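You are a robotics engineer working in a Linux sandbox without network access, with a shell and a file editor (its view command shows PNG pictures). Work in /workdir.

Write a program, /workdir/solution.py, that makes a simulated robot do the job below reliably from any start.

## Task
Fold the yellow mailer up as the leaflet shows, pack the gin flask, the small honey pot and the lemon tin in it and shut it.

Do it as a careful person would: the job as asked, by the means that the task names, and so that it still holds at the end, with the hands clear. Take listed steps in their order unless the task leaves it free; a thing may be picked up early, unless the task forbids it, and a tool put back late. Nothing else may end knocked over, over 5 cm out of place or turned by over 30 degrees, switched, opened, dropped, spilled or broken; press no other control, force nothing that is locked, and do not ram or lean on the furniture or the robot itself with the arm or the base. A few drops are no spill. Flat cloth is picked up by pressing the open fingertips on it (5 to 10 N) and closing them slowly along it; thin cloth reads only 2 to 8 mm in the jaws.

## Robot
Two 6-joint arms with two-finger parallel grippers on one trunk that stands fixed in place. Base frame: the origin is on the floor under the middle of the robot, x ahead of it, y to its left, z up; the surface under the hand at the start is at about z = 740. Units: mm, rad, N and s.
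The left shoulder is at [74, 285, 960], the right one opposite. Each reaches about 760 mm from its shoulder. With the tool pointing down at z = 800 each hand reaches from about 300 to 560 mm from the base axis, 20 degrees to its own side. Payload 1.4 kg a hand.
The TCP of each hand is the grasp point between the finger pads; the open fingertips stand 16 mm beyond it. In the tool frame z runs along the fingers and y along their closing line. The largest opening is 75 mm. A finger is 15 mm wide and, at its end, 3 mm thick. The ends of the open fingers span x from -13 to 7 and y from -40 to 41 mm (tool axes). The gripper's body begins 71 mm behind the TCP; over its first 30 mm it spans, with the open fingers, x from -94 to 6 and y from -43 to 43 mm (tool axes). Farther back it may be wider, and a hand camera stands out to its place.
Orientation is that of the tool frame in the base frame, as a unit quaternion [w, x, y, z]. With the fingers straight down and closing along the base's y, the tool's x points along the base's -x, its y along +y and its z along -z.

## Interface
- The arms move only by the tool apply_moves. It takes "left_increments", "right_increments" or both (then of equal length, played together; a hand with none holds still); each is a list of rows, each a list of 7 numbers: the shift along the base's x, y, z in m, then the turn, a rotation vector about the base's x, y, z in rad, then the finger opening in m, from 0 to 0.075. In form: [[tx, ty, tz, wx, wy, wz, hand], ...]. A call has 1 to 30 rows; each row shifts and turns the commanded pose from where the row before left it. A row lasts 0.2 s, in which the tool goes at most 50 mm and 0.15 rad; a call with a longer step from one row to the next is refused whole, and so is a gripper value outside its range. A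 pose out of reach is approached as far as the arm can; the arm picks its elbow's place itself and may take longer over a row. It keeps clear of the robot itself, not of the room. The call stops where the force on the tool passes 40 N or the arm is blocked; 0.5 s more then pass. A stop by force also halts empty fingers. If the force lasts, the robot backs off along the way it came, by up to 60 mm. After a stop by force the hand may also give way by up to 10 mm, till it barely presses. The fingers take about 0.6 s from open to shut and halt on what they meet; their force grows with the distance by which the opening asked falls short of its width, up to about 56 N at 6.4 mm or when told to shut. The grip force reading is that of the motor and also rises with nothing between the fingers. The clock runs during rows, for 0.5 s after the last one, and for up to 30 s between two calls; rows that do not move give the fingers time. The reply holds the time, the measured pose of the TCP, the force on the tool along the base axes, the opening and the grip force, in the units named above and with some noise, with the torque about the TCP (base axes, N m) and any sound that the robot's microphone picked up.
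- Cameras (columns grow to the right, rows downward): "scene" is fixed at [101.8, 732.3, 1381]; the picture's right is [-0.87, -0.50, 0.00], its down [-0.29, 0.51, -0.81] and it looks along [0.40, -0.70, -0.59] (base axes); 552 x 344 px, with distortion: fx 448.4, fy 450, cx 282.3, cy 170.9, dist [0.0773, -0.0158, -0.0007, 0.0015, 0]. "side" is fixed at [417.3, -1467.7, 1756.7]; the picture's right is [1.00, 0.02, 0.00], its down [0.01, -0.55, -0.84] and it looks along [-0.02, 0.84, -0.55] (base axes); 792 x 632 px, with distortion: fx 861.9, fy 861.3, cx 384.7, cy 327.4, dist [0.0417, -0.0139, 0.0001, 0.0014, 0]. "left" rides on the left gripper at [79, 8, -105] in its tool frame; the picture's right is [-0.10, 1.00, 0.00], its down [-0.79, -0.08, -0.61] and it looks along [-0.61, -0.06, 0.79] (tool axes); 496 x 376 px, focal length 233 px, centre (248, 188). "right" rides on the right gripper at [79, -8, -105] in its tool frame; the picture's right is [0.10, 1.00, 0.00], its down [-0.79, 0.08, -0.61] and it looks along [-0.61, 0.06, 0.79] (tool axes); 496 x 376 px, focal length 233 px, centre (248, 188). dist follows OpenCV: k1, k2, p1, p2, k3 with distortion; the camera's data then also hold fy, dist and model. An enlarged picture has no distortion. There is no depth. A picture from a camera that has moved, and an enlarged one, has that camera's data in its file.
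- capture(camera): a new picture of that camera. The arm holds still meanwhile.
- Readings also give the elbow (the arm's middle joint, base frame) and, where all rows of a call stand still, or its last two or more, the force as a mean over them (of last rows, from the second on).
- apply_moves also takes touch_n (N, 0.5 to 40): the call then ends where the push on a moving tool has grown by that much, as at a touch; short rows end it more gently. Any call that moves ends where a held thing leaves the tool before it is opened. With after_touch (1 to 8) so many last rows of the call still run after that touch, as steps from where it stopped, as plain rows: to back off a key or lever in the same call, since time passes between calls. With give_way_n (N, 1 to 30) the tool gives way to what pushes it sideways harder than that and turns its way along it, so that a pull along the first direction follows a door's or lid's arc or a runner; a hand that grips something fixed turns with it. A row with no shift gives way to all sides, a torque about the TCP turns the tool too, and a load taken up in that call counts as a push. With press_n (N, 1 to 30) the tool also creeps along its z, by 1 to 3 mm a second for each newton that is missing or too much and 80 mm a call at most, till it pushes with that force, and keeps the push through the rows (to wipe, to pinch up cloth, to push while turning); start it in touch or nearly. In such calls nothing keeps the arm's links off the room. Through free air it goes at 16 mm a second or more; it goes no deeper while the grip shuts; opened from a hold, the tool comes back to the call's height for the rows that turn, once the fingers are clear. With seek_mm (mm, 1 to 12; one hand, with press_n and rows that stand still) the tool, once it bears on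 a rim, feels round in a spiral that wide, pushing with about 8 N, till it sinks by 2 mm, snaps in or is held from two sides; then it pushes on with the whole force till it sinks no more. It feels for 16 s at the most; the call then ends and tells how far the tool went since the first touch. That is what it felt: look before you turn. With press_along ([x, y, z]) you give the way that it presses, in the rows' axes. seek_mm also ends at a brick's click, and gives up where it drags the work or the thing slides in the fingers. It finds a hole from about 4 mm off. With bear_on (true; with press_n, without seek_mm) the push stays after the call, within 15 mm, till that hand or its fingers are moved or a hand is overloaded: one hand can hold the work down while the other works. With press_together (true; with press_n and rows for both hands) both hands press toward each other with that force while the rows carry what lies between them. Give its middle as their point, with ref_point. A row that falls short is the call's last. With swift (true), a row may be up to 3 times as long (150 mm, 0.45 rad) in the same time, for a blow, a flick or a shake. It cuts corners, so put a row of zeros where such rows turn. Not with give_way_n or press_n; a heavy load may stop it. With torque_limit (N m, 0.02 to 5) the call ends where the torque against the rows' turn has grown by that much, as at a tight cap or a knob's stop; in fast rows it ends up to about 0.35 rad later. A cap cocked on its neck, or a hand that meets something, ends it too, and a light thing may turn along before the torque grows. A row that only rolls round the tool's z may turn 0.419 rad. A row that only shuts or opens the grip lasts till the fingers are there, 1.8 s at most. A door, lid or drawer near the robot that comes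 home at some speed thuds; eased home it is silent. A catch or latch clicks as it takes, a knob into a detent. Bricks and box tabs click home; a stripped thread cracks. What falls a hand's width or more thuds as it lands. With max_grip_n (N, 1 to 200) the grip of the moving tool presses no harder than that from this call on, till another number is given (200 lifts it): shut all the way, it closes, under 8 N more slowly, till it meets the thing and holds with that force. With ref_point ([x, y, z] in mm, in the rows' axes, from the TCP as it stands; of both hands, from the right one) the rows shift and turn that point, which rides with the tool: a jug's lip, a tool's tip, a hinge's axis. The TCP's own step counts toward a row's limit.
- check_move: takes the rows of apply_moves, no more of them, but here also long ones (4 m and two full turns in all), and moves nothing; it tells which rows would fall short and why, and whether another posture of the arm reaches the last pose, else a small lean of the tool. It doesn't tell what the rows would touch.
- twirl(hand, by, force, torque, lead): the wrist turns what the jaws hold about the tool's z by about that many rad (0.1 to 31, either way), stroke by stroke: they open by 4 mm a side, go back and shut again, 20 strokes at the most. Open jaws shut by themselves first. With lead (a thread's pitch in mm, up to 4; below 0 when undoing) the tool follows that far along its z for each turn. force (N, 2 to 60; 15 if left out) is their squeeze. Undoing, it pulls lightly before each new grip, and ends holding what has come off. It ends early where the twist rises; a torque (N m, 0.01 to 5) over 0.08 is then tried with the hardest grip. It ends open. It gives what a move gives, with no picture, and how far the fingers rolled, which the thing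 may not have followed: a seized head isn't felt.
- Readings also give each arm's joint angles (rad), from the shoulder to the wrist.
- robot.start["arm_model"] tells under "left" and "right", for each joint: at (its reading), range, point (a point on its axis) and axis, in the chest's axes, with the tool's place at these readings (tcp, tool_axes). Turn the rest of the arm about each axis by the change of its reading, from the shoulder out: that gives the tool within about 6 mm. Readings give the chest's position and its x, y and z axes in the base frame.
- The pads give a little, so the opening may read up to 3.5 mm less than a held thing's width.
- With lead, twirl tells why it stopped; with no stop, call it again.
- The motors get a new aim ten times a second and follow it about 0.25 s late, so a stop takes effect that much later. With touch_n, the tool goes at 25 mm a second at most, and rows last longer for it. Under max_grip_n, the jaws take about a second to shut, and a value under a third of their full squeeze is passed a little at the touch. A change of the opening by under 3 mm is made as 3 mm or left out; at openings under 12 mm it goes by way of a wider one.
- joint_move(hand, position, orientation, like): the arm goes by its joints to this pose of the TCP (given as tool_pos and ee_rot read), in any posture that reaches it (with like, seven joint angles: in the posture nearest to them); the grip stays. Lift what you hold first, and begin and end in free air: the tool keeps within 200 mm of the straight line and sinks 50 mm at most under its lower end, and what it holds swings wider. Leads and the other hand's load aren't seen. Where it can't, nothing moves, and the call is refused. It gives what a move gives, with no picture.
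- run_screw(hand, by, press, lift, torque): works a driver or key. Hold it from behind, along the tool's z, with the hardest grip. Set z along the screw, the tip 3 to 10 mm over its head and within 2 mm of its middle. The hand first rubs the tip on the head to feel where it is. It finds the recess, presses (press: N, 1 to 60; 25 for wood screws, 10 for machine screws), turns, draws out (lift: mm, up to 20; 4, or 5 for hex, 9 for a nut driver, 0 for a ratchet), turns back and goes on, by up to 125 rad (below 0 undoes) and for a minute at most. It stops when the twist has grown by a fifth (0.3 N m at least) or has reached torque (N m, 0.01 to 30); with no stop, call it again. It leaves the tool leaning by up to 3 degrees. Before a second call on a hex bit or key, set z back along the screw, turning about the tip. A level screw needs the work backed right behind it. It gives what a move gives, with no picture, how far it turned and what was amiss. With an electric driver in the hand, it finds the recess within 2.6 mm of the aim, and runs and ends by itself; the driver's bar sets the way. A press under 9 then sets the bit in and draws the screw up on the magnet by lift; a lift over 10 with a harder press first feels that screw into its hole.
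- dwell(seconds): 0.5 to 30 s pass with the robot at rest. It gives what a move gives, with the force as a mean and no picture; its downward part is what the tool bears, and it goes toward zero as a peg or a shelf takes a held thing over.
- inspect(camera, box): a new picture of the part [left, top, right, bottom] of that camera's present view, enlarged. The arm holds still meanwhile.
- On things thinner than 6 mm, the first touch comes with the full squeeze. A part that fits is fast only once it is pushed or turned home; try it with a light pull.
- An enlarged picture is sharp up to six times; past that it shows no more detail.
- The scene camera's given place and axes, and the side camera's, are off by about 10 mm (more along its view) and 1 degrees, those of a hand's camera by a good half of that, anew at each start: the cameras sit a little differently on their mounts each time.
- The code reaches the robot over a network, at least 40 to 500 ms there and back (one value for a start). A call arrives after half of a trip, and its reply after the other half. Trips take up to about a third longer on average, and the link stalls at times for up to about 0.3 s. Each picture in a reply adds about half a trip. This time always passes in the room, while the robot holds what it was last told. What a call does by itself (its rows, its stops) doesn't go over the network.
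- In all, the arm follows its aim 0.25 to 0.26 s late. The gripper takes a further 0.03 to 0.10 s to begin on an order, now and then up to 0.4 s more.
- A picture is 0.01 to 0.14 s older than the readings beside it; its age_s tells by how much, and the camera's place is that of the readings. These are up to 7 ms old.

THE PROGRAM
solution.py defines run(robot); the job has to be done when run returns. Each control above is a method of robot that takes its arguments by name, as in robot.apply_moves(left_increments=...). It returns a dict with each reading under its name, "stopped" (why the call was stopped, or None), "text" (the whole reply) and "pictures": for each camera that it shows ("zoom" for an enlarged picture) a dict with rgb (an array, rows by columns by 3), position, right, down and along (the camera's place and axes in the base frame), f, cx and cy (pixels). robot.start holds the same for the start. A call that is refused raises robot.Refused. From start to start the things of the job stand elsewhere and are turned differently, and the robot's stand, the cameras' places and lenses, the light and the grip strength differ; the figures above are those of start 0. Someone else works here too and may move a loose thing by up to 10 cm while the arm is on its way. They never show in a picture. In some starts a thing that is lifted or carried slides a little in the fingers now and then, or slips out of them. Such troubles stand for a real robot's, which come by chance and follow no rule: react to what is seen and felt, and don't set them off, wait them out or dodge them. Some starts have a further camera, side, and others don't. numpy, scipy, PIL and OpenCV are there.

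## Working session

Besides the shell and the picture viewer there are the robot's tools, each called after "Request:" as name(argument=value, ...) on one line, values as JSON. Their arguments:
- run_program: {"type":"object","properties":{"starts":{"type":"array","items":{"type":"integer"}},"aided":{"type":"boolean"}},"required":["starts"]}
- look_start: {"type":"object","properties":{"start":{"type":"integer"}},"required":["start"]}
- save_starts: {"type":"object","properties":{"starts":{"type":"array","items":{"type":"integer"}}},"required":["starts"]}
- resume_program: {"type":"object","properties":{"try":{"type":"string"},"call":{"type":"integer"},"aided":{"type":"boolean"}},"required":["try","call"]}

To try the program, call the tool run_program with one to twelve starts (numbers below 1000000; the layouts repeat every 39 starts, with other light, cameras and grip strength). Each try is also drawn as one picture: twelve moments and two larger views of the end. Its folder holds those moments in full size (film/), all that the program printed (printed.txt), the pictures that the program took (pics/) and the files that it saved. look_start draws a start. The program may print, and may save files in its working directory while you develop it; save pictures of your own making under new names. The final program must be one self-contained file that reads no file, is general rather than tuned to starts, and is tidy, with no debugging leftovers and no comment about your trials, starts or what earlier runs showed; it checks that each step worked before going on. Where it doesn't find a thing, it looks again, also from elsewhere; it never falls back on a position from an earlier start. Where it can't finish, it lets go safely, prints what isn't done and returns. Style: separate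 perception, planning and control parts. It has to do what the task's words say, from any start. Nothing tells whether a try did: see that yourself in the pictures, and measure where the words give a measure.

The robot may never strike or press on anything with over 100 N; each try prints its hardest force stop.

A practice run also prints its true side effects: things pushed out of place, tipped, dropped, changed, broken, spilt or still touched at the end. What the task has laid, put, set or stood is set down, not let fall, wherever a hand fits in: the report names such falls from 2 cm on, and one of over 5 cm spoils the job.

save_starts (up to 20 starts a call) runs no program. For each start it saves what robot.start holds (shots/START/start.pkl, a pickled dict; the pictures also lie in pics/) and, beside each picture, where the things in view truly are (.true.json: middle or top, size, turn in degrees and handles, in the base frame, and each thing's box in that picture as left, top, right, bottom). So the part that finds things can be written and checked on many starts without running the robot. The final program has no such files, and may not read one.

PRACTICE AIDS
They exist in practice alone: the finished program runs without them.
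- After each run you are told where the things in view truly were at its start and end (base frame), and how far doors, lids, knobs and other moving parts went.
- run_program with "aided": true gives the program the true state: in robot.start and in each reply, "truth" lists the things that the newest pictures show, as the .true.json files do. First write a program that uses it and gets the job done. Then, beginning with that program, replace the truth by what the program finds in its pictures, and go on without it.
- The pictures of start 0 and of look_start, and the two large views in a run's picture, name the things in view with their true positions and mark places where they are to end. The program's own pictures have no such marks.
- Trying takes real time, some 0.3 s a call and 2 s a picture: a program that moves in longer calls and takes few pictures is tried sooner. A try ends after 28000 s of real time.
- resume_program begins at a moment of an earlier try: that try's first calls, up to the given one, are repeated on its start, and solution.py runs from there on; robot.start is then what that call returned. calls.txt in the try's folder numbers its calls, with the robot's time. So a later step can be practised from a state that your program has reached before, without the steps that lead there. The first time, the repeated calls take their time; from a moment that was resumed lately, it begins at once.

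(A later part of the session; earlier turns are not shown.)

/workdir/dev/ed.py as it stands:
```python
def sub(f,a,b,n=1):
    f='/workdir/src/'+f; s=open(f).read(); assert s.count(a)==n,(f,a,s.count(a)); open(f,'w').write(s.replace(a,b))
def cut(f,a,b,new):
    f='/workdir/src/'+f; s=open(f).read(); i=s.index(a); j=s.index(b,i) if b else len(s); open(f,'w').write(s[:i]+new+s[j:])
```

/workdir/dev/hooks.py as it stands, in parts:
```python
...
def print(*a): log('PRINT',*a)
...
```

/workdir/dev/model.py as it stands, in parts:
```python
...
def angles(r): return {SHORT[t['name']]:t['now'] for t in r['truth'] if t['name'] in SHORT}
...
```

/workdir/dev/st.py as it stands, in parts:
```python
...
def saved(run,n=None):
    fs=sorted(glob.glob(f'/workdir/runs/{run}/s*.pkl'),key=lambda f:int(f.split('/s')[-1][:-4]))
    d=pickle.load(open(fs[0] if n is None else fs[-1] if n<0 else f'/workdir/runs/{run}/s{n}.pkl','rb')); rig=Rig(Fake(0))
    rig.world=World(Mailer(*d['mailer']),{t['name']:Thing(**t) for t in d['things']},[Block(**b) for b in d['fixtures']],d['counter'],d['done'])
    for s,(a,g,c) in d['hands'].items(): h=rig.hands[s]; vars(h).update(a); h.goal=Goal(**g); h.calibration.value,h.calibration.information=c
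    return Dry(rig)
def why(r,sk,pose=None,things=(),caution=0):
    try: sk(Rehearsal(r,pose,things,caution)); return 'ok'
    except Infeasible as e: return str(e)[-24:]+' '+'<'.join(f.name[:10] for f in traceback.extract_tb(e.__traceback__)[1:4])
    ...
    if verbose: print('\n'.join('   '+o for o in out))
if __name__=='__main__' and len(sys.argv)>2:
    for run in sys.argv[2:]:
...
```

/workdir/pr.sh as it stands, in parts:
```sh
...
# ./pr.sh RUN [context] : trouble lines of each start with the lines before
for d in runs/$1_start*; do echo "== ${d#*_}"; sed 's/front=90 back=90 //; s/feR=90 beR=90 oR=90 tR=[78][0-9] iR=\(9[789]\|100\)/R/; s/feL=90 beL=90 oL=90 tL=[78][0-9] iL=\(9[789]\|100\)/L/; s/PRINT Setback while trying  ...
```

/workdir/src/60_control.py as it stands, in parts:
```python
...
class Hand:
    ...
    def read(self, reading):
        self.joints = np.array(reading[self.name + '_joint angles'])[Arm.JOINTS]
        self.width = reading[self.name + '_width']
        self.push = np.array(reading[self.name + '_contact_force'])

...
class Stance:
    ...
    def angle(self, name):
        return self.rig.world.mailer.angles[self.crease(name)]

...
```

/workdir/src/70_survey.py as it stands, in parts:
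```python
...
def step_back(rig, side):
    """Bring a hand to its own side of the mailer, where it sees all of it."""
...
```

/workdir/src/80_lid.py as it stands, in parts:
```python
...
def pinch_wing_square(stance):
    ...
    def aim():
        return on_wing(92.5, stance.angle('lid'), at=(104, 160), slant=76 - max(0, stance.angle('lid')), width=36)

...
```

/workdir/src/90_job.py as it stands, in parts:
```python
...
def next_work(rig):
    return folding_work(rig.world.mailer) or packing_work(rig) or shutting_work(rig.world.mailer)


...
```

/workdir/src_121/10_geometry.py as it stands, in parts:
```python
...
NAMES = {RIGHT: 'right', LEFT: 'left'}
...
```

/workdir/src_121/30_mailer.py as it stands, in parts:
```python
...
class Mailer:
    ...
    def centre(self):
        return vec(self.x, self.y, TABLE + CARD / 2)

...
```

```bash
cd /workdir && cat src/60_control.py
```

```text
# ======================================================================================
# Control
# ======================================================================================

class Hand:
    """The state of one arm's control. Its soft joints are led by their friction and the wanted push."""
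    STIFFNESS = vec(80, 80, 80, 12, 10, 10) * 1000
    FRICTION = vec(5, 11, 9, 7.5, 7, 5.5) / 1000

    def __init__(self, side, reading):
        self.arm, self.name = ARMS[side], NAMES[side]
        self.calibration = Calibration(self.arm)
        self.lag, self.bias, self.load = self.FRICTION.copy(), np.zeros(6), None
        self.read(reading)
        self.reset(self.width)

    def read(self, reading):
        self.joints = np.array(reading[self.name + '_joint angles'])[Arm.JOINTS]
        self.width = reading[self.name + '_width']
        self.push = np.array(reading[self.name + '_contact_force'])

    def true_joints(self):
        return self.joints + self.calibration.offsets(self.joints) - Calibration.PLAY * self.slack

    def reset(self, width):
        """Take up the arm where it is, as the robot does after a stop."""
        self.command, self.slack, self.bias = self.joints.copy(), np.zeros(6), np.zeros(6)
        self.doubt = 0.6
        self.rebase(width)

    def rebase(self, width):
        self.q = self.true_joints()
        self.goal = Goal(*self.arm.pose(self.q), width, NO_FORCE)

    def tip(self, at=NO_FORCE):
        place, turn = self.pose()
        return place + turn @ at

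    def pose(self):
        return self.arm.pose(self.true_joints())

    def holds(self):
        """Whether the load is still between the fingers."""
        return self.width > self.load.thing.size[1] - 8

    def opening(self, width):
        """How far the fingers stand apart when told this width."""
        return np.maximum(width, self.load.thing.size[1] if self.load else 0)

    def spheres(self, q, width):
        return self.arm.spheres(q, self.opening(width))

    def give(self, direction, at):
        """How many mm the hand gives way per newton along a direction."""
        levers = self.arm.levers(self.q, self.goal.place + self.goal.turn @ at)
        return ((levers @ direction) ** 2 / self.STIFFNESS).sum()

    def commands(self, path, forces):
        """Joint commands that make the arm follow these true joint angles and push with these forces."""
        slack, slacks = self.slack, []
        for step in np.diff(np.vstack([self.q, path]), axis=0):
            slack = np.clip(slack + step / 0.002, -1, 1)
            slacks.append(slack)
        torque = (self.arm.levers(path) @ forces[..., None])[..., 0]
        readings = path - self.calibration.offsets(path - self.calibration.offsets(path))
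        commands = readings + (self.lag + Calibration.PLAY) * slacks + self.bias + torque / self.STIFFNESS
        return np.clip(commands, Arm.LOW + 0.015, Arm.HIGH - 0.015), slack

    def adapt(self):
        """Learn friction and sag from where a free move ended, and after a stop what the robot took for its command."""
        error = np.clip(self.command - self.joints - self.lag * self.slack - self.bias, -0.06, 0.06)
        self.command, self.doubt = self.command - self.doubt * error, self.doubt / (1 + self.doubt)
        error = np.clip(error, -0.012, 0.012)
        self.lag = np.clip(self.lag + 0.07 * error * self.slack, 0.3 * self.FRICTION, 2.2 * self.FRICTION)
        self.bias = self.bias + 0.07 * error


class Rig:
    """Moves the two hands along checked paths and takes pictures with their cameras."""
    ROOM, GAP, SPARE = -0.01, -2, 0

    def __init__(self, robot):
        self.robot, self.world, self.heard, self.hiccups = robot, World(), '', 0
        self.hands, self.tries = {side: Hand(side, robot.start) for side in NAMES}, collections.Counter()
        self.caution = 0

    def hull(self, side):
        hand = self.hands[side]
        return hand.spheres(hand.q, hand.goal.width)

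    def move(self, goals, step=25, hold=0, free=False, **options):
        """Lead the hands through their waypoints, side by side; free says that nothing is touched."""
        goals = {side: way if isinstance(way, list) else [way] for side, way in goals.items()}
        last = {side: self.hands[side].goal for side in goals}
        rows = {side: [] for side in goals}
        for k in range(max(map(len, goals.values()))):
            ahead = {side: way[min(k, len(way) - 1)].after(last[side]) for side, way in goals.items()}
            twist = {side: vector_of(ahead[side].turn @ last[side].turn.T) for side in goals}
            count = max(max(norm(ahead[side].place - last[side].place) / step, norm(twist[side]) / 0.11,
                            norm(ahead[side].force - last[side].force) / 5, 1) for side in goals)
            share = np.linspace(0, 1, int(np.ceil(count)) + 1)[1:]
            for side, (a, b) in ((side, (last[side], ahead[side])) for side in goals):
                rows[side].append((a.place + share[:, None] * (b.place - a.place),
                                   spin(unit(twist[side]), share * norm(twist[side])) @ a.turn,
                                   np.full(len(share), b.width), a.force + share[:, None] * (b.force - a.force)))
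            last = ahead
        plans = {}
        for side, parts in rows.items():
            places, turns, widths, forces = (np.concatenate(part) for part in zip(*parts))
            path, room = ARMS[side].solve(places, turns)
            if room.min() < self.ROOM and room[room.argmin():].min() < room[0] - 1e-3 or room[-1] < self.ROOM:
                raise Infeasible(f'the {NAMES[side]} hand cannot reach')
            plans[side] = path, widths, forces
        self.check(plans)
        self.play(plans, last, hold, free, options)

    def check(self, plans):
        hulls = {side: self.hands[side].spheres(*plans[side][:2]) if side in plans else self.hull(side) for side in NAMES}
        gaps = {'the other arm': arm_gap(hulls[RIGHT], hulls[LEFT]) - 4}
        for side, (path, _, forces) in plans.items():
            commands = self.hands[side].commands(path, forces)[0]
            gaps[f'the robot with its {NAMES[side]} hand'] = body_gap(ARMS[side], commands) - self.SPARE
            gaps[f'the limit of reach of its {NAMES[side]} hand'] = 100 * (commands[:, 2] - Arm.BEND - 0.22) - self.SPARE / 2
            gaps[f'the counter with its {NAMES[side]} hand'] = counter_gap(hulls[side]) - self.SPARE
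            gaps[f'a fixture with its {NAMES[side]} hand'] = clearance(hulls[side], RADII, self.world.fixtures) - 6 - self.SPARE
        for what, gap in gaps.items():
            if gap.min() < min(self.GAP, gap[0] - 1) or gap[-1] < min(self.GAP, gap[0]):
                raise Infeasible('a move would meet ' + what)

    def router(self, side, width):
        hand = self.hands[side]
        return Router(hand.arm, hand.calibration.offsets(hand.q), hand.opening(width), self.world.solids(), self.hull(-side), hand.load)

    def travel(self, side, goal):
        """Bring a hand to a pose through free air, round whatever is in the way."""
        hand = self.hands[side]
        goal = replace(goal, force=NO_FORCE).after(hand.goal)
        end, room = hand.arm.solve(goal.place, goal.turn)
        router = self.router(side, goal.width)
        self.require(room > self.ROOM, f'the {hand.name} hand cannot reach', Infeasible)
        apart = clearance(hand.spheres(end, goal.width), RADII, self.world.fixtures) - 4
        self.require(router.gaps(end) > self.GAP - 4 and min(apart, body_gap(hand.arm, end - router.offsets)) > self.SPARE,
                     f'the {hand.name} hand has no room', Infeasible)
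        stops = self.route(router, hand.q, end)
        if stops is None:
            raise Infeasible(f'the {hand.name} hand finds no free way')
        path = np.vstack([router.line(a, b)[1:] for a, b in zip([hand.q] + stops, stops)])
        self.play({side: (path, np.full(len(path), goal.width), np.zeros((len(path), 3)))}, {side: goal}, 0, True, {})

    def route(self, router, start, end):
        return router.route(start, end)

    def play(self, plans, goals, hold, free, options):
        """Turn joint paths into rows and send them."""
        commands, slacks, rows = {}, {}, []
        for side, (path, widths, forces) in plans.items():
            hand = self.hands[side]
            commands[side], slacks[side] = hand.commands(path, forces)
            places, turns = hand.arm.pose(np.vstack([hand.command, commands[side]]))
            shifts = np.diff(places - TIP * turns[..., 2], axis=0) / 1000
            twists = vector_of(turns[1:] @ np.swapaxes(turns[:-1], 1, 2))
            rows.append(np.column_stack([shifts, twists, np.clip(widths, 0, OPEN) / 1000]))
        rows = np.stack(rows, 1)
        parts = np.maximum(norm(rows[..., :3]) / 0.049, norm(rows[..., 3:6]) / 0.148).max(1).astype(int) + 1
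        rows[..., :6] /= parts[:, None, None]
        rows = np.concatenate([np.repeat(rows, parts, 0)] + [rows[-1:] * np.eye(7)[6]] * hold)
        for first in range(0, len(rows), 30):
            stop = self.send({side: rows[first:first + 30, k].tolist() for k, side in enumerate(plans)}, options)
            if stop:
                return self.play(*self.remainder(stop, plans, goals, free), hold, False, options)
        self.hiccups = 0
        for side, hand in ((side, self.hands[side]) for side in plans):
            hand.command, hand.slack, hand.q, hand.goal = commands[side][-1], slacks[side], plans[side][0][-1], goals[side]
            if free:
                hand.adapt()

    def send(self, rows, options):
        """Send rows; tells what stopped them, if anything did."""
        try:
            reply = self.robot.apply_moves(**{NAMES[side] + '_increments': part for side, part in rows.items()}, **options)
        except self.robot.Refused as refusal:
            raise Setback(f'a move was refused ({refusal})') from refusal
        for hand in self.hands.values():
            hand.read(reply)
            if f'{hand.name} hand out of reach' in reply['text']:
                hand.doubt = 0.9
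        self.heard += ' '.join(line for line in reply['text'].split('\n') if line.startswith('heard'))
        return reply['stopped']

    def remainder(self, stop, plans, goals, free):
        """What is left of a move that was stopped.

        It goes on where card only snapped out of the jaws, and more gently where a wanted push came out too hard.
        """
        snapped = 'held thing' in stop and not any(hand.load for hand in self.hands.values())
        pressed = 'force' in stop and not free and any(norm(goals.get(side, hand.goal).force) > 4 for side, hand in self.hands.items())
        count, share = max(len(path) for path, _, _ in plans.values()), 0.7 if pressed else 1
        plans, goals = dict(plans), dict(goals)
        for side, hand in self.hands.items():
            q, goal = hand.q, goals.get(side, hand.goal)
            hand.reset(goal.width)
            if side not in plans:
                q, goal = (hand.q, replace(hand.goal, force=goal.force)) if pressed else (q, goal)
                plans[side] = [np.array([part] * count) for part in (q, goal.width, goal.force)]
            goals[side] = replace(goal, force=share * goal.force)
        self.hiccups += 1
        if self.hiccups > 3 - pressed or not (snapped or pressed):
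            raise Setback(stop.split(' (the readings')[0])
        done = sum(norm(plans[side][0] - hand.q) for side, hand in self.hands.items()).argmin()
        return {side: (path[done:], widths[done:], share * forces[done:]) for side, (path, widths, forces) in plans.items()}, goals

    def settle(self, side, tolerance=1.8):
        """Repeat the last free waypoint until the hand stands on it."""
        hand = self.hands[side]
        for _ in range(3):
            error = norm(hand.tip() - hand.goal.place)
            if error < tolerance:
                return
            if error > 25:
                raise Setback(f'the {hand.name} hand is held up')
            hand.q, hand.doubt = hand.true_joints(), max(hand.doubt, 0.4 * (error > 4))
            self.move({side: Goal()}, free=True)

    def view(self, side, picture=None):
        """What a hand's camera sees now."""
        hand, other = self.hands[side], self.hands[-side]
        picture = picture or self.robot.capture(camera=hand.name)['pictures'][hand.name]
        q = other.true_joints()
        joints = other.arm.chain(q)[2]
        limbs = np.vstack([np.linspace(joints[k], joints[k + 1], 7) for k in (1, 2)])
        spheres = [np.c_[other.arm.spheres(q, other.width), RADII], np.insert(limbs, 3, 45, 1)]
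        if hand.load:
            spheres.append(hand.load.spheres(*hand.pose()))
        return View(picture, hand.calibration, hand.slack, hand.width, np.vstack(spheres))

    def look(self, side, unsure, shift=3., free=False):
        """Bring what is known of the mailer up to date; unsure gives the creases that may be far off.

        A free hand that sees the mailer well refines its calibration too.
        """
        mailer, hand, view = self.world.mailer, self.hands[side], self.view(side)
        doubt = {**doubts(mailer, shift), **unsure}
        fit = Fit(mailer, doubt, [view])
        self.require(fit.quality > 0.35 or fit.expected < 25, 'the mailer is not as expected')
        if free and fit.quality > 0.7 and fit.found > 40:
            before = hand.true_joints()
            fit = Fit(mailer, doubt, [view], learn=True)
            fit.teach()
            hand.q = hand.q + hand.true_joints() - before
            hand.goal = Goal(*hand.arm.pose(hand.q)).after(hand.goal)
        self.world.mailer = fit.mailer

    def pose(self, side):
        """Where a hand truly is."""
        return self.hands[side].pose()

    def expect(self, mailer):
        self.world.mailer = mailer

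    def confirm(self, condition):
        return condition

    def require(self, condition, complaint, kind=Setback):
        if not (condition if kind is Infeasible else self.confirm(condition)):
            raise kind(complaint)

    def spot(self, side, name):
        """Look closely at a thing that a hand is about to take; tells how far it is from where it was."""
        world, view = self.world, self.view(side)
        thing, colours = world.things.pop(name), Colours(view, world)
        found = polish(thing, [colours])
        if norm(found.foot - thing.foot) > 8 or colours.match(found)[0] < 0.5:
            found = find_things(world.unpacked(), [view], world).get(name)
        self.require(found and norm(found.foot - thing.foot) < 140, f'the {name} is not where it was')
        world.things[name] = found
        return norm(found.foot - thing.foot)

    def keep_clear(self, side, goals, blocks, fingers=True):
        """Make sure that at these waypoints the arm touches none of the blocks, with its fingers or apart from them."""
        hand = self.hands[side]
        goals = [goal.after(hand.goal) for goal in goals]
        q, _ = hand.arm.solve(np.array([goal.place for goal in goals]), np.array([goal.turn for goal in goals]))
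        parts = fingers | ~FINGER
        gaps = clearance(hand.spheres(q, [goal.width for goal in goals])[:, parts], RADII[parts], blocks)
        self.require(gaps.min() > self.GAP + self.SPARE / 3, 'the hand has no room', Infeasible)


class Rehearsal(Rig):
    """Goes through a skill without moving, to learn whether it can be done and what room it takes.

    Margins are wider for a pose that the mailer has yet to be slid to.
    """
    MARGINS = (0.035, 3), (0.05, 6), (0.07, 10)

    def __init__(self, rig, pose=None, things=(), caution=2):
        world = rig.world
        self.world = replace(world, mailer=world.mailer.at(*(world.mailer.pose if pose is None else pose)), packed=dict(world.packed),
                             things={name: thing for name, thing in world.things.items() if name in things})
        self.hands, self.heard, self.trace = {side: copy.copy(hand) for side, hand in rig.hands.items()}, '', []
        self.ROOM, self.SPARE = self.MARGINS[rig.caution % 3 if pose is None else caution]
        self.expect(self.world.mailer)
        for side, hand in self.hands.items() if pose is not None else ():
            hand.goal = resting(side)
            hand.q = hand.arm.solve(hand.goal.place, hand.goal.turn)[0]

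    def passes(self, skill):
        try:
            skill(self)
        except Infeasible:
            return False
        return True

    def swept(self):
        """Spheres round all that came low over the counter: x, y, z, radius."""
        parts = [np.insert(part.rim(), 3, 8, 1) if isinstance(part, Mailer) else part for part in self.trace]
        spheres = np.vstack(parts)
        return spheres[spheres[:, 2] - spheres[:, 3] < TABLE + 60]

    def route(self, router, start, end):
        return [end]

    def travel(self, side, goal):
        count = len(self.trace)
        super().travel(side, goal)
        self.trace[count] = self.trace[count][-len(RADII):]

    def play(self, plans, goals, hold, free, options):
        for side, (path, widths, _) in plans.items():
            hand = self.hands[side]
            hand.q, hand.goal = path[-1], goals[side]
            centres = hand.spheres(path, widths).reshape(-1, 3)
            self.trace.append(np.column_stack([centres, np.tile(RADII, len(path))]))

    def expect(self, mailer):
        self.world.mailer = mailer
        self.trace.append(mailer)

    def pose(self, side):
        return self.hands[side].goal.place, self.hands[side].goal.turn

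    def settle(self, side, tolerance=None):
        pass

    def look(self, side, unsure, shift=None, free=None):
        pass

    def spot(self, side, name):
        return 0

    def confirm(self, condition):
        return True


class Stance:
    """One hand at one end of the mailer.

    Skills are written in the mailer's frame, for its right end. A stance mirrors them to the
    left end, and with flip from front to back.
    """

    def __init__(self, rig, side, end=None, flip=1):
        self.rig, self.side, self.end, self.flip, self.hand = rig, side, end or side, flip, rig.hands[side]
        self.handed = vec(1, self.end * flip, 1)

    @property
    def frame(self):
        return self.rig.world.mailer.turn * [self.end, self.flip, 1]

    @property
    def now(self):
        """The hand's last waypoint."""
        goal, frame = self.hand.goal, self.frame
        return Goal((goal.place - self.rig.world.mailer.centre) @ frame, frame.T @ goal.turn * self.handed, goal.width)

    def lag(self):
        """The way from the hand to its last waypoint."""
        return (self.hand.goal.place - self.rig.pose(self.side)[0]) @ self.frame

    def outward(self, goal):
        """A waypoint of this stance in the base frame."""
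        frame, centre = self.frame, self.rig.world.mailer.centre
        maps = dict(place=lambda v: centre + frame @ v, turn=lambda v: frame @ v * self.handed,
                    force=lambda v: frame @ v, at=lambda v: v * self.handed)
        return replace(goal, **{key: f(getattr(goal, key)) for key, f in maps.items() if getattr(goal, key) is not None})

    def crease(self, name):
        if self.flip < 0:
            name = name.replace('front', 'back') if 'front' in name else name.replace('back', 'front')
        return name if name in PANELS else name + ENDS[self.end]

    def angle(self, name):
        return self.rig.world.mailer.angles[self.crease(name)]

    def expect(self, angles):
        self.rig.expect(self.rig.world.mailer.bent({self.crease(name): angle for name, angle in angles.items()}))

    def look(self, unsure=(), shift=3., free=False):
        self.rig.look(self.side, {self.crease(name): doubt for name, doubt in dict(unsure).items()}, shift, free)

    def move(self, *goals, **options):
        self.rig.move({self.side: [self.outward(goal) for goal in goals]}, **options)

    def travel(self, goal):
        self.rig.travel(self.side, self.outward(goal))

    def approach(self, aim, unsure=(), shift=3., exact=True):
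        """Travel to the waypoint that aim() gives and look; if exact, stand where it then is."""
        self.travel(aim())
        self.look(unsure, shift, free=True)
        if exact:
            self.move(aim(), free=True)
            self.rig.settle(self.side)

    def pinch(self, low, high, what):
        """Shut the fingers and make sure by their opening that they hold something."""
        self.move(Goal(width=0), hold=3, max_grip_n=200)
        self.rig.require(low < self.hand.width < high, f'the fingers missed {what}')

    def release(self, width, distance):
        self.move(Goal(width=width, force=NO_FORCE), hold=2)
        self.move(self.now.back(distance))

    def keep_clear(self, goals, panels, fingers=True):
        blocks = [block for block in self.rig.world.mailer.blocks() if block.name.startswith(panels)]
        self.rig.keep_clear(self.side, [self.outward(goal) for goal in goals], blocks, fingers)

    def follow(self, steps, force=0., most=16.):
        """Push through waypoints, each with its direction, as hard as it takes to keep up with them."""
        for goal, direction in steps:
            self.move(replace(goal, force=force * direction), step=6)
            force = np.clip(force + 0.8 * self.shortfall(goal, direction), 0, most)
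        return force

    def shortfall(self, goal, direction):
        """How much more push along a direction it would have taken to get to this waypoint."""
        at = NO_FORCE if goal.at is None else goal.at * self.handed
        lag = (self.outward(goal).place - self.hand.tip(at)) @ self.frame @ direction
        return lag / self.hand.give(self.frame @ direction, at)


def together(rig, moves, **options):
    """Move both hands at once; moves gives the waypoints for each stance."""
    rig.move({stance.side: [stance.outward(goal) for goal in goals] for stance, goals in moves.items()}, **options)
```

```bash
cd /workdir && cat > /tmp/a.py <<'E'
exec(open('/workdir/dev/st.py').read().replace("__name__=='__main__' and","0 and"))
r=saved('136_start74',-1)
for s in NAMES: step_back(r,s)
w=next_work(r); print(r.world.mailer.angles['lid'],r.world.counter,[(b.name,b.centre.round(),b.half.round()) for b in r.world.fixtures])
for lid in (-11,-5,0):
  r.world.mailer.angles['lid']=lid
  for pose in (None,(402,-25,-90),(385,-25,-90),(385,-45,-90),(390,-45,-100)):
    print(lid,pose,[why(r,k,pose) for k in w.ways[:4]])
E
OMP_NUM_THREADS=1 python3 /tmp/a.py | cut -c1-330; grep -n "DO\|STOCK\|PRINT\|STOP" runs/136_start74/log.txt | head -42 | tail -22| sed 's/front=90 back=90 //' | cut -c1-200; sed -n 228,399p src/50_plan.py
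```

```text
-8.534094212567146 (np.float64(150.0), np.float64(695.0), np.float64(-648.0), np.float64(498.0)) [('wall', array([795.,   0., 740.]), array([ 100., 1000.,  600.])), ('leaflet', array([624., 290., 832.]), array([ 70., 210., 165.]))]
-11 None ['he left hand has no room shut_lid<pinch_wing<approach', 'e right hand has no room shut_lid<pinch_wing<approach', 'he left hand has no room shut_lid<pinch_wing<approach', 'e right hand has no room shut_lid<pinch_wing<approach']
-11 (402, -25, -90) ['he left hand has no room shut_lid<pinch_wing<approach', 'e right hand has no room shut_lid<pinch_wing<approach', 'he left hand has no room shut_lid<pinch_wing<approach', 'e right hand has no room shut_lid<pinch_wing<approach']
-11 (385, -25, -90) ['he left hand has no room shut_lid<pinch_wing<approach', 'e right hand has no room shut_lid<pinch_wing<approach', 'he left hand has no room shut_lid<pinch_wing<approach', 'e right hand has no room shut_lid<pinch_wing<approach']
-11 (385, -45, -90) ['he left hand has no room shut_lid<pinch_wing<approach', 'e right hand has no room shut_lid<pinch_wing<approach', 'he left hand has no room shut_lid<pinch_wing<approach', 'e right hand has no room shut_lid<pinch_wing<approach']
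-11 (390, -45, -100) ['he left hand has no room shut_lid<pinch_wing<approach', 'e right hand has no room shut_lid<pinch_wing<approach', 'he left hand has no room shut_lid<pinch_wing<approach', 'e right hand has no room shut_lid<pinch_wing<approach']
-5 None ['he left hand has no room shut_lid<pinch_wing<approach', 'e right hand has no room shut_lid<pinch_wing<approach', 'he left hand has no room shut_lid<pinch_wing<approach', 'e right hand has no room shut_lid<pinch_wing<approach']
-5 (402, -25, -90) ['he left hand has no room shut_lid<pinch_wing<approach', 'e right hand has no room shut_lid<pinch_wing<approach', 'he left hand has no room shut_lid<pinch_wing<approach', 'e right hand has no room shut_lid<pinch_wing<approach']
-5 (385, -25, -90) ['he left hand has no room shut_lid<pinch_wing<approach', 'e right hand has no room shut_lid<pinch_wing<approach', 'he left hand has no room shut_lid<pinch_wing<approach', 'e right hand has no room shut_lid<pinch_wing<approach']
-5 (385, -45, -90) ['he left hand has no room shut_lid<pinch_wing<approach', 'e right hand has no room shut_lid<pinch_wing<approach', 'he left hand has no room shut_lid<pinch_wing<approach', 'e right hand has no room shut_lid<pinch_wing<approach']
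-5 (390, -45, -100) ['he left hand has no room shut_lid<pinch_wing<approach', 'e right hand has no room shut_lid<pinch_wing<approach', 'he left hand has no room shut_lid<pinch_wing<approach', 'e right hand has no room shut_lid<pinch_wing<approach']
0 None ['ok', 'ok', 'ok', 'ok']
0 (402, -25, -90) ['ok', 'ok', 'ok', 'ok']
0 (385, -25, -90) ['he left hand has no room shut_lid<pinch_wing<approach', 'e right hand has no room shut_lid<pinch_wing<approach', 'he left hand has no room shut_lid<pinch_wing<approach', 'e right hand has no room shut_lid<pinch_wing<approach']
0 (385, -45, -90) ['he left hand has no room shut_lid<pinch_wing<approach', 'e right hand has no room shut_lid<pinch_wing<approach', 'he left hand has no room shut_lid<pinch_wing<approach', 'e right hand has no room shut_lid<pinch_wing<approach']
0 (390, -45, -100) ['he left hand has no room shut_lid<pinch_wing<approach', 'e right hand has no room shut_lid<pinch_wing<approach', 'he left hand has no room shut_lid<pinch_wing<approach', 'e right hand has no room shut_lid<pinch_wing<approach']
22:200 DO crease_ear s=-1 e=-1 f=1 w=1 p=15 0.1s
23: 217 v61 STOCK q0.98 [351. -74. -90.] err[-1.3 -1.1 -0.1]  | feR=90 beR=90 tR=18 iR=3 feL=96 beL=97 tL=23 
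24:217 DO slide_by_ear s=1 e=1 f=1 w=-1 p=10 p=[390. -75. -90.] 0.3s
25: 232 v65 STOCK q0.98 [389. -78. -90.] err[-1.3 -0.7 -0.1]  | feR=90 beR=90 tR=18 iR=3 feL=96 beL=97 tL=23 
26:232 DO crease_front_wall s=-1 s=[(-14, 28), (-6, 61), (-4, 94)] 0.2s
27: 269 v72 STOCK q0.98 [389. -82. -90.] err[-1.2 -0.3 -0.1]  | front=46 feR=89 beR=90 tR=18 iR=3 feL=90 beL=96 tL=23 
28:269 DO slide_by_ear s=1 e=1 f=1 w=1 p=10 p=[ 410. -100.  -90.] 1.0s
29: 285 v76 STOCK q0.99 [ 408. -101.  -90.] err[-1.1 -0.6  0.3]  | front=46 feR=89 beR=90 tR=18 iR=3 feL=90 beL=96 tL=23 
30:285 DO lock_first_side s=-1 s=[(44, 26), (48, 60), (52, 90)] g=[55 25] 0.4s
31:PRINT Setback while trying to lock the first side: a move would meet the counter with its right hand.
33: 344 v86 STOCK q0.96 [420. -92. -90.] err[-4.1 -0.9  0. ]  | front=48 back=47 lid=-11 feR=89 beR=89 tR=18 iR=3 feL=90 beL=90 tL=23 
34:344 DO lock_first_side s=-1 s=[(45, 43), (52, 90)] g=[55 25] 0.3s
36: 403 v93 STOCK q0.99 [428. -89. -95.] err[-3.7 -1.4  0.3] feR=86/92 tR=23/18 | front=88 back=87 lid=-12 feR=92 beR=87 tR=18 iR=3 feL=90 beL=90 oL=90 tL=80 iL=100 
37:403 DO slide_by_side s=-1 e=-1 p=46 p=[410. -25. -90.] 0.2s
39: 419 v97 STOCK q0.93 [410. -27. -90.] err[-2.7 -1.6 -0. ] feR=87/92 | front=88 back=87 lid=-12 feR=92 beR=87 tR=18 iR=3 feL=90 beL=90 oL=90 tL=80 iL=99 
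40:419 DO lock_second_side s=1 0.2s
42: 472 v103 STOCK q0.92 [413. -22. -90.] err[-3.3 -2.   0. ]  | lid=-13 tuck=-0 wR=-1 wL=0 
43:472 DO slide_by_side s=1 e=1 p=46 p=[395.   0. -45.] 0.1s
44: 489 v107 STOCK q0.96 [396.  -1. -46.] err[-3.6  0.1 -0.1]  | lid=-13 tuck=-0 wR=-1 wL=0 
45:489 DO pack_flask s=-1 g=[ 0 10] 0.1s
47: 513 v111 STOCK q0.96 [395.  -4. -46.] err[-3.6  0.9  0.2]  | lid=-13 tuck=-0 wR=-1 wL=0 flask[-12.  -3.  12.]y2
48:513 DO make_room s=-1 p=10 0.0s
    def spheres(self, place, turn):
        return np.insert(place[..., None, :] + self.points @ np.swapaxes(turn, -1, -2), 3, 9, -1)


def room_for(thing, swept):
    """The gap between a thing and some spheres."""
    return (thing.block().distance(swept[:, :3]) - swept[:, 3]).min(initial=1e3)


def parking_places(world, thing, swept, busy):
    """Free places for a thing, clear of the swept spheres and best well away from the busy point."""
    spots = np.array([(x, y, TABLE) for x in range(230, 600, 25) for y in range(-550, 551, 25)], float)
    spots = spots[world.on_counter(spots, 30 + thing.size[0] / 2)]
    radius = norm(thing.size[:2]) / 2
    spots = spots[clearance(spots[:, None] + 15 * Z, radius, world.solids(but=thing.name)) > 35]
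    cost = norm(spots - thing.foot) + np.abs(spots[:, 0] - 380) + 4 * np.maximum(370 - norm(spots[:, :2] - busy), 0)
    for spot in spots[np.argsort(cost)]:
        if (norm(swept[:, :2] - spot[:2]) - swept[:, 3]).min(initial=1e3) > radius + 20:
            yield spot


# ======================================================================================
# Planning: hand poses on the mailer, in its frame and for its right end
# ======================================================================================

@dataclass
class Goal:
    """A waypoint of a hand; what is left out stays. at is the point of the hand that goes to place."""
    place: np.ndarray = None
    turn: np.ndarray = None
    width: float = None
    force: np.ndarray = None
    at: np.ndarray = None

    def __post_init__(self):
        for name in ('place', 'force', 'at'):
            if getattr(self, name) is not None:
                setattr(self, name, np.asarray(getattr(self, name), float))

    def after(self, last):
        """This waypoint in full, for the point between the fingertips."""
        turn = last.turn if self.turn is None else self.turn
        place = last.place if self.place is None else self.place - (0 if self.at is None else turn @ self.at)
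        return Goal(place, turn, last.width if self.width is None else self.width,
                    last.force if self.force is None else self.force)

    def moved(self, shift, **changes):
        return replace(self, place=self.place + shift, **changes)

    def back(self, distance, **changes):
        """The same waypoint, drawn back along the fingers."""
        return self.moved(-distance * self.turn[:, 2], **changes)

    def swung(self, point, axis, degrees, **changes):
        turn = about(axis, degrees)
        return replace(self, place=point + turn @ (self.place - point), turn=turn @ self.turn, **changes)


NO_FORCE = np.zeros(3)


def resting(side):
    return Goal((320, -300 * side, 950), tool(0, 10), OPEN, NO_FORCE)


def facing(yaw=0, pitch=0, roll=0):
    """As tool, for a hand that faces the lid."""
    return tool(yaw + 90, pitch, roll)


def leaning(pitch, roll):
    return about(Y, roll) @ facing(0, pitch)


def on_panel(name, angles, point, along, camera, **rest):
    """Fingertips at a point of a panel's flat coordinates, with the fingers and the camera in its plane."""
    turn, origin = folded(name, angles)
    return Goal(origin + turn @ vec(*point), turn @ axes(vec(*along, 0), vec(*camera, 0)), **rest)


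def outside_of(name, angles, point, gap=CARD / 2):
    """A point just off a panel's outer face, and the direction that folds the panel further."""
    turn, origin = folded(name, angles)
    return origin + turn @ vec(*point, -gap), turn[:, 2]


def round_crease(crease, y, angle, radius, inward=0., onward=0., gap=0., **rest):
    """A fingertip on an arc about a crease along y, pushing toward the crease and along the arc."""
    out, ahead = vec(cos(angle), 0, sin(angle)), vec(-sin(angle), 0, cos(angle))
    return Goal(vec(crease, y, 0) + radius * out - gap * ahead, force=onward * ahead - inward * out, **rest)


def on_ear(wall, rise, fold, pitch, along=26, up=24):
    """A pinch on the upright ear of the front (-1) or back (1) wall, which has risen by some degrees."""
    place = (90 + up * cos(fold), wall * (54 + along * cos(rise) - up * sin(rise)), along * sin(rise) + up * cos(rise))
    return Goal(place, facing(0, pitch), 30, at=-2 * Z)


def on_front_wall(rise, x, slant, width=None):
    """A pinch on the front wall's free edge, with the hand slanted toward the wall's end."""
    return on_panel('front', {'front': rise}, (x, -96, 0), (-sin(slant), cos(slant)), (1, 0), width=width)


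def on_inner_wall(outer, top, inner, radius, gap=CARD / 2):
    return outside_of('innerR', {'outerR': outer, 'topR': top, 'innerR': inner}, (158.2 + radius, 0), gap)


def outer_tip_at(place, roll, width, **rest):
    """The outer finger's lowest corner at a place beside the middle of a side wall."""
    return Goal(np.asarray(place) - 4 * Y, leaning(35, roll), width, at=(5, -width / 2, 0), **rest)


def astride_wall(outer, inner, **rest):
    """The outer fingertip at one place and the inner one at another."""
    span = inner - np.asarray(outer)
    return outer_tip_at(outer, bearing(-span[0], span[2]), norm(span), **rest)



def on_wing(fold, lid=0, twist=None, at=(100, 176), slant=62, **rest):
    """A pinch on a wing, from above and outside; twist is the fold that the hand is turned for, if another."""
    def pinch(angle):
        return on_panel('wingR', {'back': 90, 'lid': lid, 'wingR': angle}, (*at, 0),
                        (-sin(slant), -cos(slant)), (cos(slant), -sin(slant)), **rest)

    return replace(pinch(fold), turn=pinch(fold if twist is None else twist).turn)


def round_flap(fold):
    """A fingertip's place on the outer face of a flap of the lid: beyond its crease, and ahead of the lid."""
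    return max(-28, 34 * cos(fold) + CARD / 2 * sin(fold)), 34 * sin(fold) - CARD / 2 * cos(fold) + 3 * max(0, -cos(fold))


def round_wing(fold, lid, behind, **rest):
    """One fingertip on the outer face of a folding wing, and the other so far behind the lid."""
    beyond, ahead = round_flap(fold)
    return on_panel('lid', {'back': 90, 'lid': lid}, (82 + beyond, 172, (ahead - behind) / 2),
                    (-sin(66), -cos(66)), (cos(66), -sin(66)), width=ahead + behind, **rest)


def on_tuck(fold, lid, twist=None, **rest):
    """A pinch on the tuck flap, as on_wing."""
    def pinch(angle):
        return on_panel('tuck', {'back': 90, 'lid': lid, 'tuck': angle}, (38, 248, 0),
                        (-cos(70), -sin(70)), (sin(70), -cos(70)), **rest)

    return replace(pinch(fold), turn=pinch(fold if twist is None else twist).turn)


def behind_lid(lid, along, gap, slant, tilt, width, **rest):
    """The rear fingertip just off the lid's outer face; the fingers slant toward its middle and tilt away from its plane."""
    angles = {'back': 90, 'lid': lid}
    attitude = about(X, lid + 90 - tilt) @ axes(vec(-sin(slant), -cos(slant), 0), vec(cos(slant), -sin(slant), 0))
    return Goal(outside_of('lid', angles, (0, along), gap)[0], attitude, width, at=(5, -width / 2, 0), **rest)


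def round_tuck(fold, lid, behind, slant, tilt, **rest):
    """One fingertip on the outer face of the folding tuck flap, and the other so far behind the lid."""
    beyond, ahead = round_flap(fold)
    width = (ahead + behind) / cos(tilt)
    return behind_lid(lid, 216.7 + beyond - width * sin(tilt), behind, slant, tilt, width, **rest)


def hold_tuck(lid, slant, tilt, **rest):
    """The tuck flap folded well past square, between a fingertip and the lid."""
    return behind_lid(lid, 200 - 36.4 * sin(tilt), CARD / 2, slant, tilt, 36.4, **rest)


def on_lid(lid, gap=CARD / 2, weight=0., x=30):
    """Shut fingers on the lid near its front edge, bearing down on it."""
    place, _ = outside_of('lid', {'back': 90, 'lid': lid}, (x, 192), gap + 3 * cos(lid))
    return Goal(place, facing(90, 35), 0, -weight * Z, 4 * X)
```

```bash
cd /workdir && python3 - <<'E'
exec(open('/workdir/dev/ed.py').read())
sub('80_lid.py',"slant=76 - max(0, stance.angle('lid'))","slant=76 - stance.angle('lid')")
E
./build.sh; OMP_NUM_THREADS=1 timeout 500 python3 dev/st.py v 136_start74:-1 2>&1 | cut -c1-200 | tail; cat src/76_walls.py; sed -n 30,33p runs/136_start74/log.txt | cut -c1-250;  tail -22 runs/136_start103/log.txt | cut -c1-220 | head -14
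```

```text
136_start74 cpu 1 n 2 sl 1 pk 0 [402. -25. -90.] shut_lid s=1 s=42 t=14
   slide_by_side s=1 e=1 p=46 p=[402. -25. -90.]
   shut_lid s=1 s=42 t=14

# ======================================================================================
# Skills: standing the walls and locking the sides
# ======================================================================================

FRONT_STROKES = ([(-20, 46), (-14, 94)], [(-8, 46), (-4, 94)], [(-14, 28), (-6, 61), (-4, 94)], [(-24, 28), (-16, 61), (-12, 94)])
BACK_STROKES = ([(45, 43), (52, 90)], [(44, 26), (48, 60), (52, 90)])
FRONT_GRIPS = (55, 25), (55, 42), (28, 42)
SPLAY = 9


def swing_wall(stance, wall, to, weight, splay=0.):
    """Turn a wall about its crease by the ear that the hand holds; splay turns the ear outward meanwhile."""
    start, rise = stance.now, stance.angle(WALLS[wall])
    hinge = vec(90, 54 * wall, 0), vec(0, cos(rise), wall * sin(rise))
    shares = np.linspace(0, 1, int(abs(to - rise) / 6) + 2)[1:]
    stance.move(*[start.swung(*hinge, splay * min(2 * share, 1)).swung(hinge[0], wall * X, share * (to - rise), force=-weight * Z)
                  for share in shares], step=10)
    stance.expect({WALLS[wall]: to, WALLS[wall] + ' ear': 90 - splay})


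def relay(stance, wall, strokes, **last_grip):
    """Raise a wall by its ears in strokes (the hand's pitch and the wall's angle at the end), the hands taking turns.

    The given stance makes the last grip; its stroke is left to the caller.
    """
    strokes = [(pitch, to) for pitch, to in strokes[:-1] if to > stance.angle(WALLS[wall]) + 8] + strokes[-1:]
    turns, before = (stance, Stance(stance.rig, -stance.side)), None
    for left, (pitch, to) in zip(range(len(strokes) - 1, -1, -1), strokes):
        pinch_ear(turns[left % 2], wall, pitch - wall * (to - stance.angle(WALLS[wall])), **({} if left else last_grip))
        if before:
            before.release(28, 48)
        if left:
            before = turns[left % 2]
            swing_wall(before, wall, to, 4)
            before.look({WALLS[wall]: 5}, shift=8)


def crease_front_wall(rig, side, strokes):
    """Fold the front wall right up and let it spring back half way."""
    stance = Stance(rig, side)
    relay(stance, -1, strokes)
    swing_wall(stance, -1, 94, 5)
    swing_wall(stance, -1, 58, 0)
    stance.release(28, 55)
    stance.expect({'front': 45})


def stand_walls(worker, holder, strokes, grip):
    """Stand both walls up. The holder ends holding a back ear, and the front wall's ear wedged beside it.

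    Pressed down too hard, the back wall leans in, and the side wall's top would land on it.
    """
    relay(holder, 1, strokes, along=17.5, up=19)
    start, rise = holder.now, holder.angle('back')
    for weight in (11, 7, 9):
        worker.approach(lambda: on_front_wall(worker.angle('front'), *grip, 30).back(32), {'front': 5})
        worker.move(on_front_wall(worker.angle('front'), *grip), step=12)
        worker.pinch(0.8, 5.5, 'the front wall')
        worker.move(*[on_front_wall(angle, *grip) for angle in np.linspace(worker.angle('front'), 89, 7)[1:]], step=8)
        worker.expect({'front': 90})
        swing_wall(holder, 1, 90.5, 4, SPLAY)
        holder.move(Goal(force=-weight * Z))
        holder.expect({'back': 89})
        worker.release(40, 40)
        worker.look({'front': 12})
        if worker.rig.confirm(worker.angle('front') > 80 and worker.angle('back') < 90.9):
            return
        worker.move(worker.now.back(30))
        holder.move(replace(start, width=0, force=NO_FORCE), step=6)
        holder.expect({'back': rise, 'back ear': 90, 'front': 48})
    raise Setback('the walls did not stand upright')


def crease_side(worker):
    """Stand the outer wall up and bend its top over, from under the inner wall; let it spring back."""
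    def step(outer, top, inner, radius, roll):
        place, direction = on_inner_wall(outer, top, inner, radius)
        return outer_tip_at(place, roll, 44), direction

    worker.approach(lambda: outer_tip_at((232, 0, 34), 42, 44), shift=1.5, exact=False)
    worker.move(outer_tip_at((226, 0, 5), 42, 44), free=True)
    worker.rig.settle(worker.side)
    worker.move(outer_tip_at((208, 0, 5), 42, 44), step(0, 14, 0, 42, 42)[0], step=6)
    rising = [(0, 14, 0, 42, 42), (10, 36, 3, 39, 42), (45, 42, 6, 36, 35), (90, 48, 8, 36, 25), (92, 92, 10, 36, 15)]
    worker.follow([step(*key) for key in between(rising, (1, 2, 2, 2))], 0.3)
    falling = between([(92, 90, 10, 36, 15), (42, 35, 0, 36, 35)], [6])
    worker.move(*[step(*key)[0] for key in falling], Goal(force=NO_FORCE), step=15)
    worker.move(worker.now.back(45))
    worker.expect({'outer': 46, 'top': 45, 'inner': 3})


def roll_side(worker):
    """With a finger on either side, roll the inner wall over the ears and squeeze it home."""
    def inside(*shape):
        return on_inner_wall(*shape, 2.5)[0]

    def lead(*shape, **rest):
        return astride_wall(inside(*shape, 34) + (48, 0, -34), inside(*shape, 34), **rest)

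    def shape():
        return vec(*map(worker.angle, ('outer', 'top', 'inner')))

    worker.approach(lambda: lead(*shape() - (10, 8, 4)).moved(30 * Z), dict(outer=7, top=9, inner=7), 1, exact=False)
    worker.move(lead(*shape() - (10, 8, 4)), free=True)
    worker.rig.settle(worker.side)
    worker.move(*[lead(*key, force=(-1, 0, -1)) for key in between([shape(), (88, 80, max(6, shape()[2]))], [3])], step=6)
    rolling = [(32, 3, 85, 6, 26), (32, 5, 97, 8, 24), (28, 3, 97, 25, 32), (26, 2, 97, 40, 40), (22, 2, 95, 58, 43)]
    for height, weight, *key in rolling:
        if key[1] >= min(shape()[2], 58):
            worker.move(astride_wall((95, 0, height), inside(90, *key), force=(-1, 0, -weight)), step=6)
    worker.expect({'outer': 52, 'top': 46, 'inner': 58})
    worker.rig.heard = ''
    worker.rig.require(norm(worker.lag()) < 20, 'the inner wall did not roll over')
    worker.rig.require(any(squeeze_side(worker, grip) for grip in (10, 15, 19, 12)), 'the tabs did not click')
    worker.expect(LOCKED)
    mailer = worker.rig.world.mailer
    worker.rig.expect(replace(mailer, locked=(*mailer.locked, worker.end)))
    worker.move(Goal((90, -10, 45), facing(0, 30), 26), Goal((90, -10, 78)))


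def squeeze_side(worker, grip):
    """Squeeze the two walls together and bear down on them; tells whether the tabs clicked."""
    def clicked():
        return worker.rig.confirm('click' in worker.rig.heard)

    worker.move(outer_tip_at((97, 0, 18), -5, 26, force=NO_FORCE), hold=2, max_grip_n=200)
    worker.move(outer_tip_at((97, 0, 18), -5, 14), hold=1)
    worker.move(Goal(width=0), hold=3)
    worker.move(Goal(width=0), hold=3, max_grip_n=grip)
    for weight in np.linspace(8, 11 + grip, 4):
        if not clicked():
            worker.move(Goal(force=-weight * Z), hold=1)
    worker.move(Goal(force=NO_FORCE), max_grip_n=200)
    worker.move(Goal(width=26), hold=3)
    return clicked()


def pinch_side(holder, pitch=46):
    holder.approach(lambda: Goal((90, -12, 36), facing(0, pitch), 30).back(45))
    holder.move(Goal((90, -12, 36)), step=12)
    holder.pinch(6, 12, 'a side wall')


def lock_first_side(rig, side, strokes, grip):
    worker, holder = Stance(rig, side), Stance(rig, -side)
    stand_walls(worker, holder, strokes, grip)
    if worker.angle('outer') < 25:
        crease_side(worker)
    roll_side(worker)
    holder.move(holder.now.swung(vec(90, 54, 0), Z, -SPLAY - 3, force=NO_FORCE), step=5)
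    holder.expect({'back ear': 90})
    holder.release(18, 48)


def lock_second_side(rig, side):
    worker, holder = Stance(rig, side), Stance(rig, -side)
    pinch_side(holder)
    holder.move(Goal(force=-5 * Z))
    if worker.angle('outer') < 25:
        worker.approach(lambda: Goal((115, -20, 60), leaning(25, 35), 0), shift=1.5, exact=False)
        pokes = [(x, y, 28) for y in (-20, 18) for x in (110, 80, 110)]
        worker.move(*map(Goal, pokes), Goal((125, 0, 60)), step=12)
        crease_side(worker)
    roll_side(worker)
    holder.release(30, 50)


def slide_by_front(rig, side, end, pitch, poses):
    stance, grip = Stance(rig, side, end), Goal((52, -54, 46), facing(90, pitch), 26)
    rest(rig, -side)
    stance.approach(lambda: grip.back(45))
    stance.move(grip, step=12)
    stance.pinch(0.8, 5.5, 'the front wall')
    drag(stance, poses)
    stance.release(20, 45)


def slide_by_side(rig, side, end, pitch, poses):
    stance = Stance(rig, side, end)
    rest(rig, -side)
    pinch_side(stance, pitch)
    drag(stance, poses)
    stance.release(30, 45)

285 DO lock_first_side s=-1 s=[(44, 26), (48, 60), (52, 90)] g=[55 25] 0.4s
PRINT Setback while trying to lock the first side: a move would meet the counter with its right hand.
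   at ['lock_first_side:2236', 'stand_walls:2151', 'swing_wall:2106', 'move:1791'] front=86 back=54 lid=-12 feR=89 beR=89 tR=18 iR=3 feL=90 beL=90 tL=23
 344 v86 STOCK q0.96 [420. -92. -90.] err[-4.1 -0.9  0. ]  | front=48 back=47 lid=-11 feR=89 beR=89 tR=18 iR=3 feL=90 beL=90 tL=23 
278 DO lock_first_side s=1 s=[(45, 43), (52, 90)] g=[55 42] 1.3s
  292 v73 look pinch_ear l q0.31/77 d[ 3.1 -7.1  1.3] tip[0. 0. 0.] err[-27.4   4.6  -3.7] 
PRINT Setback while trying to lock the first side: the mailer is not as expected.
   at ['lock_first_side:2236', 'stand_walls:2143', 'relay:2119', 'pinch_ear:2062'] front=46 back=43 feR=90 beR=90 tR=19 iR=3 feL=90 beL=96 tL=14
 304 v75 STOCK q0.72 [ 399. -123.  -81.] err[-4.7  2.7 -0.2] front=86/44 beR=84/90 tR=34/19 beL=89/96 tL=24/14 | front=44 back=18 feR=90 beR=90 tR=19 iR=3 feL=90 beL=96 tL=14 
304 DO lock_first_side s=1 s=[(45, 43), (52, 90)] g=[55 25] 1.9s
  313 v77 look relay r q0.59/100 d[-20.4   1.6  -3.3] tip[0. 0. 0.] err[-26.6   5.8  -3. ] front=86/44 tR=38/19
  316 v78 look pinch_ear l q0.27/81 d[ 3.  -2.3  3.4] tip[0. 0. 0.] err[-26.6   5.8  -3. ] tR=38/19 tL=24/14
PRINT Setback while trying to lock the first side: the mailer is not as expected.
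   at ['lock_first_side:2236', 'stand_walls:2143', 'relay:2119', 'pinch_ear:2062'] front=44 back=43 feR=90 beR=90 tR=19 iR=3 feL=90 beL=96 tL=14
 328 v80 STOCK q0.57 [ 406. -125.  -79.] err[-4.8  8.8  1.1] front=88/44 tR=9/19 iR=36/3 tL=22/14 | front=44 back=19 feR=90 beR=90 tR=19 iR=3 feL=90 beL=96 tL=14 
328 DO lock_first_side s=1 s=[(45, 43), (52, 90)] g=[55 25] 2.3s
  349 v84 look stand_wall r q0.28/123 d[-2.2 -0.3  0.3] tip[0. 0. 0.] err[-2.8  0.6  0.1] front=88/44 tR=12/19
PRINT Setback while trying to lock the first side: the mailer is not as expected.
```

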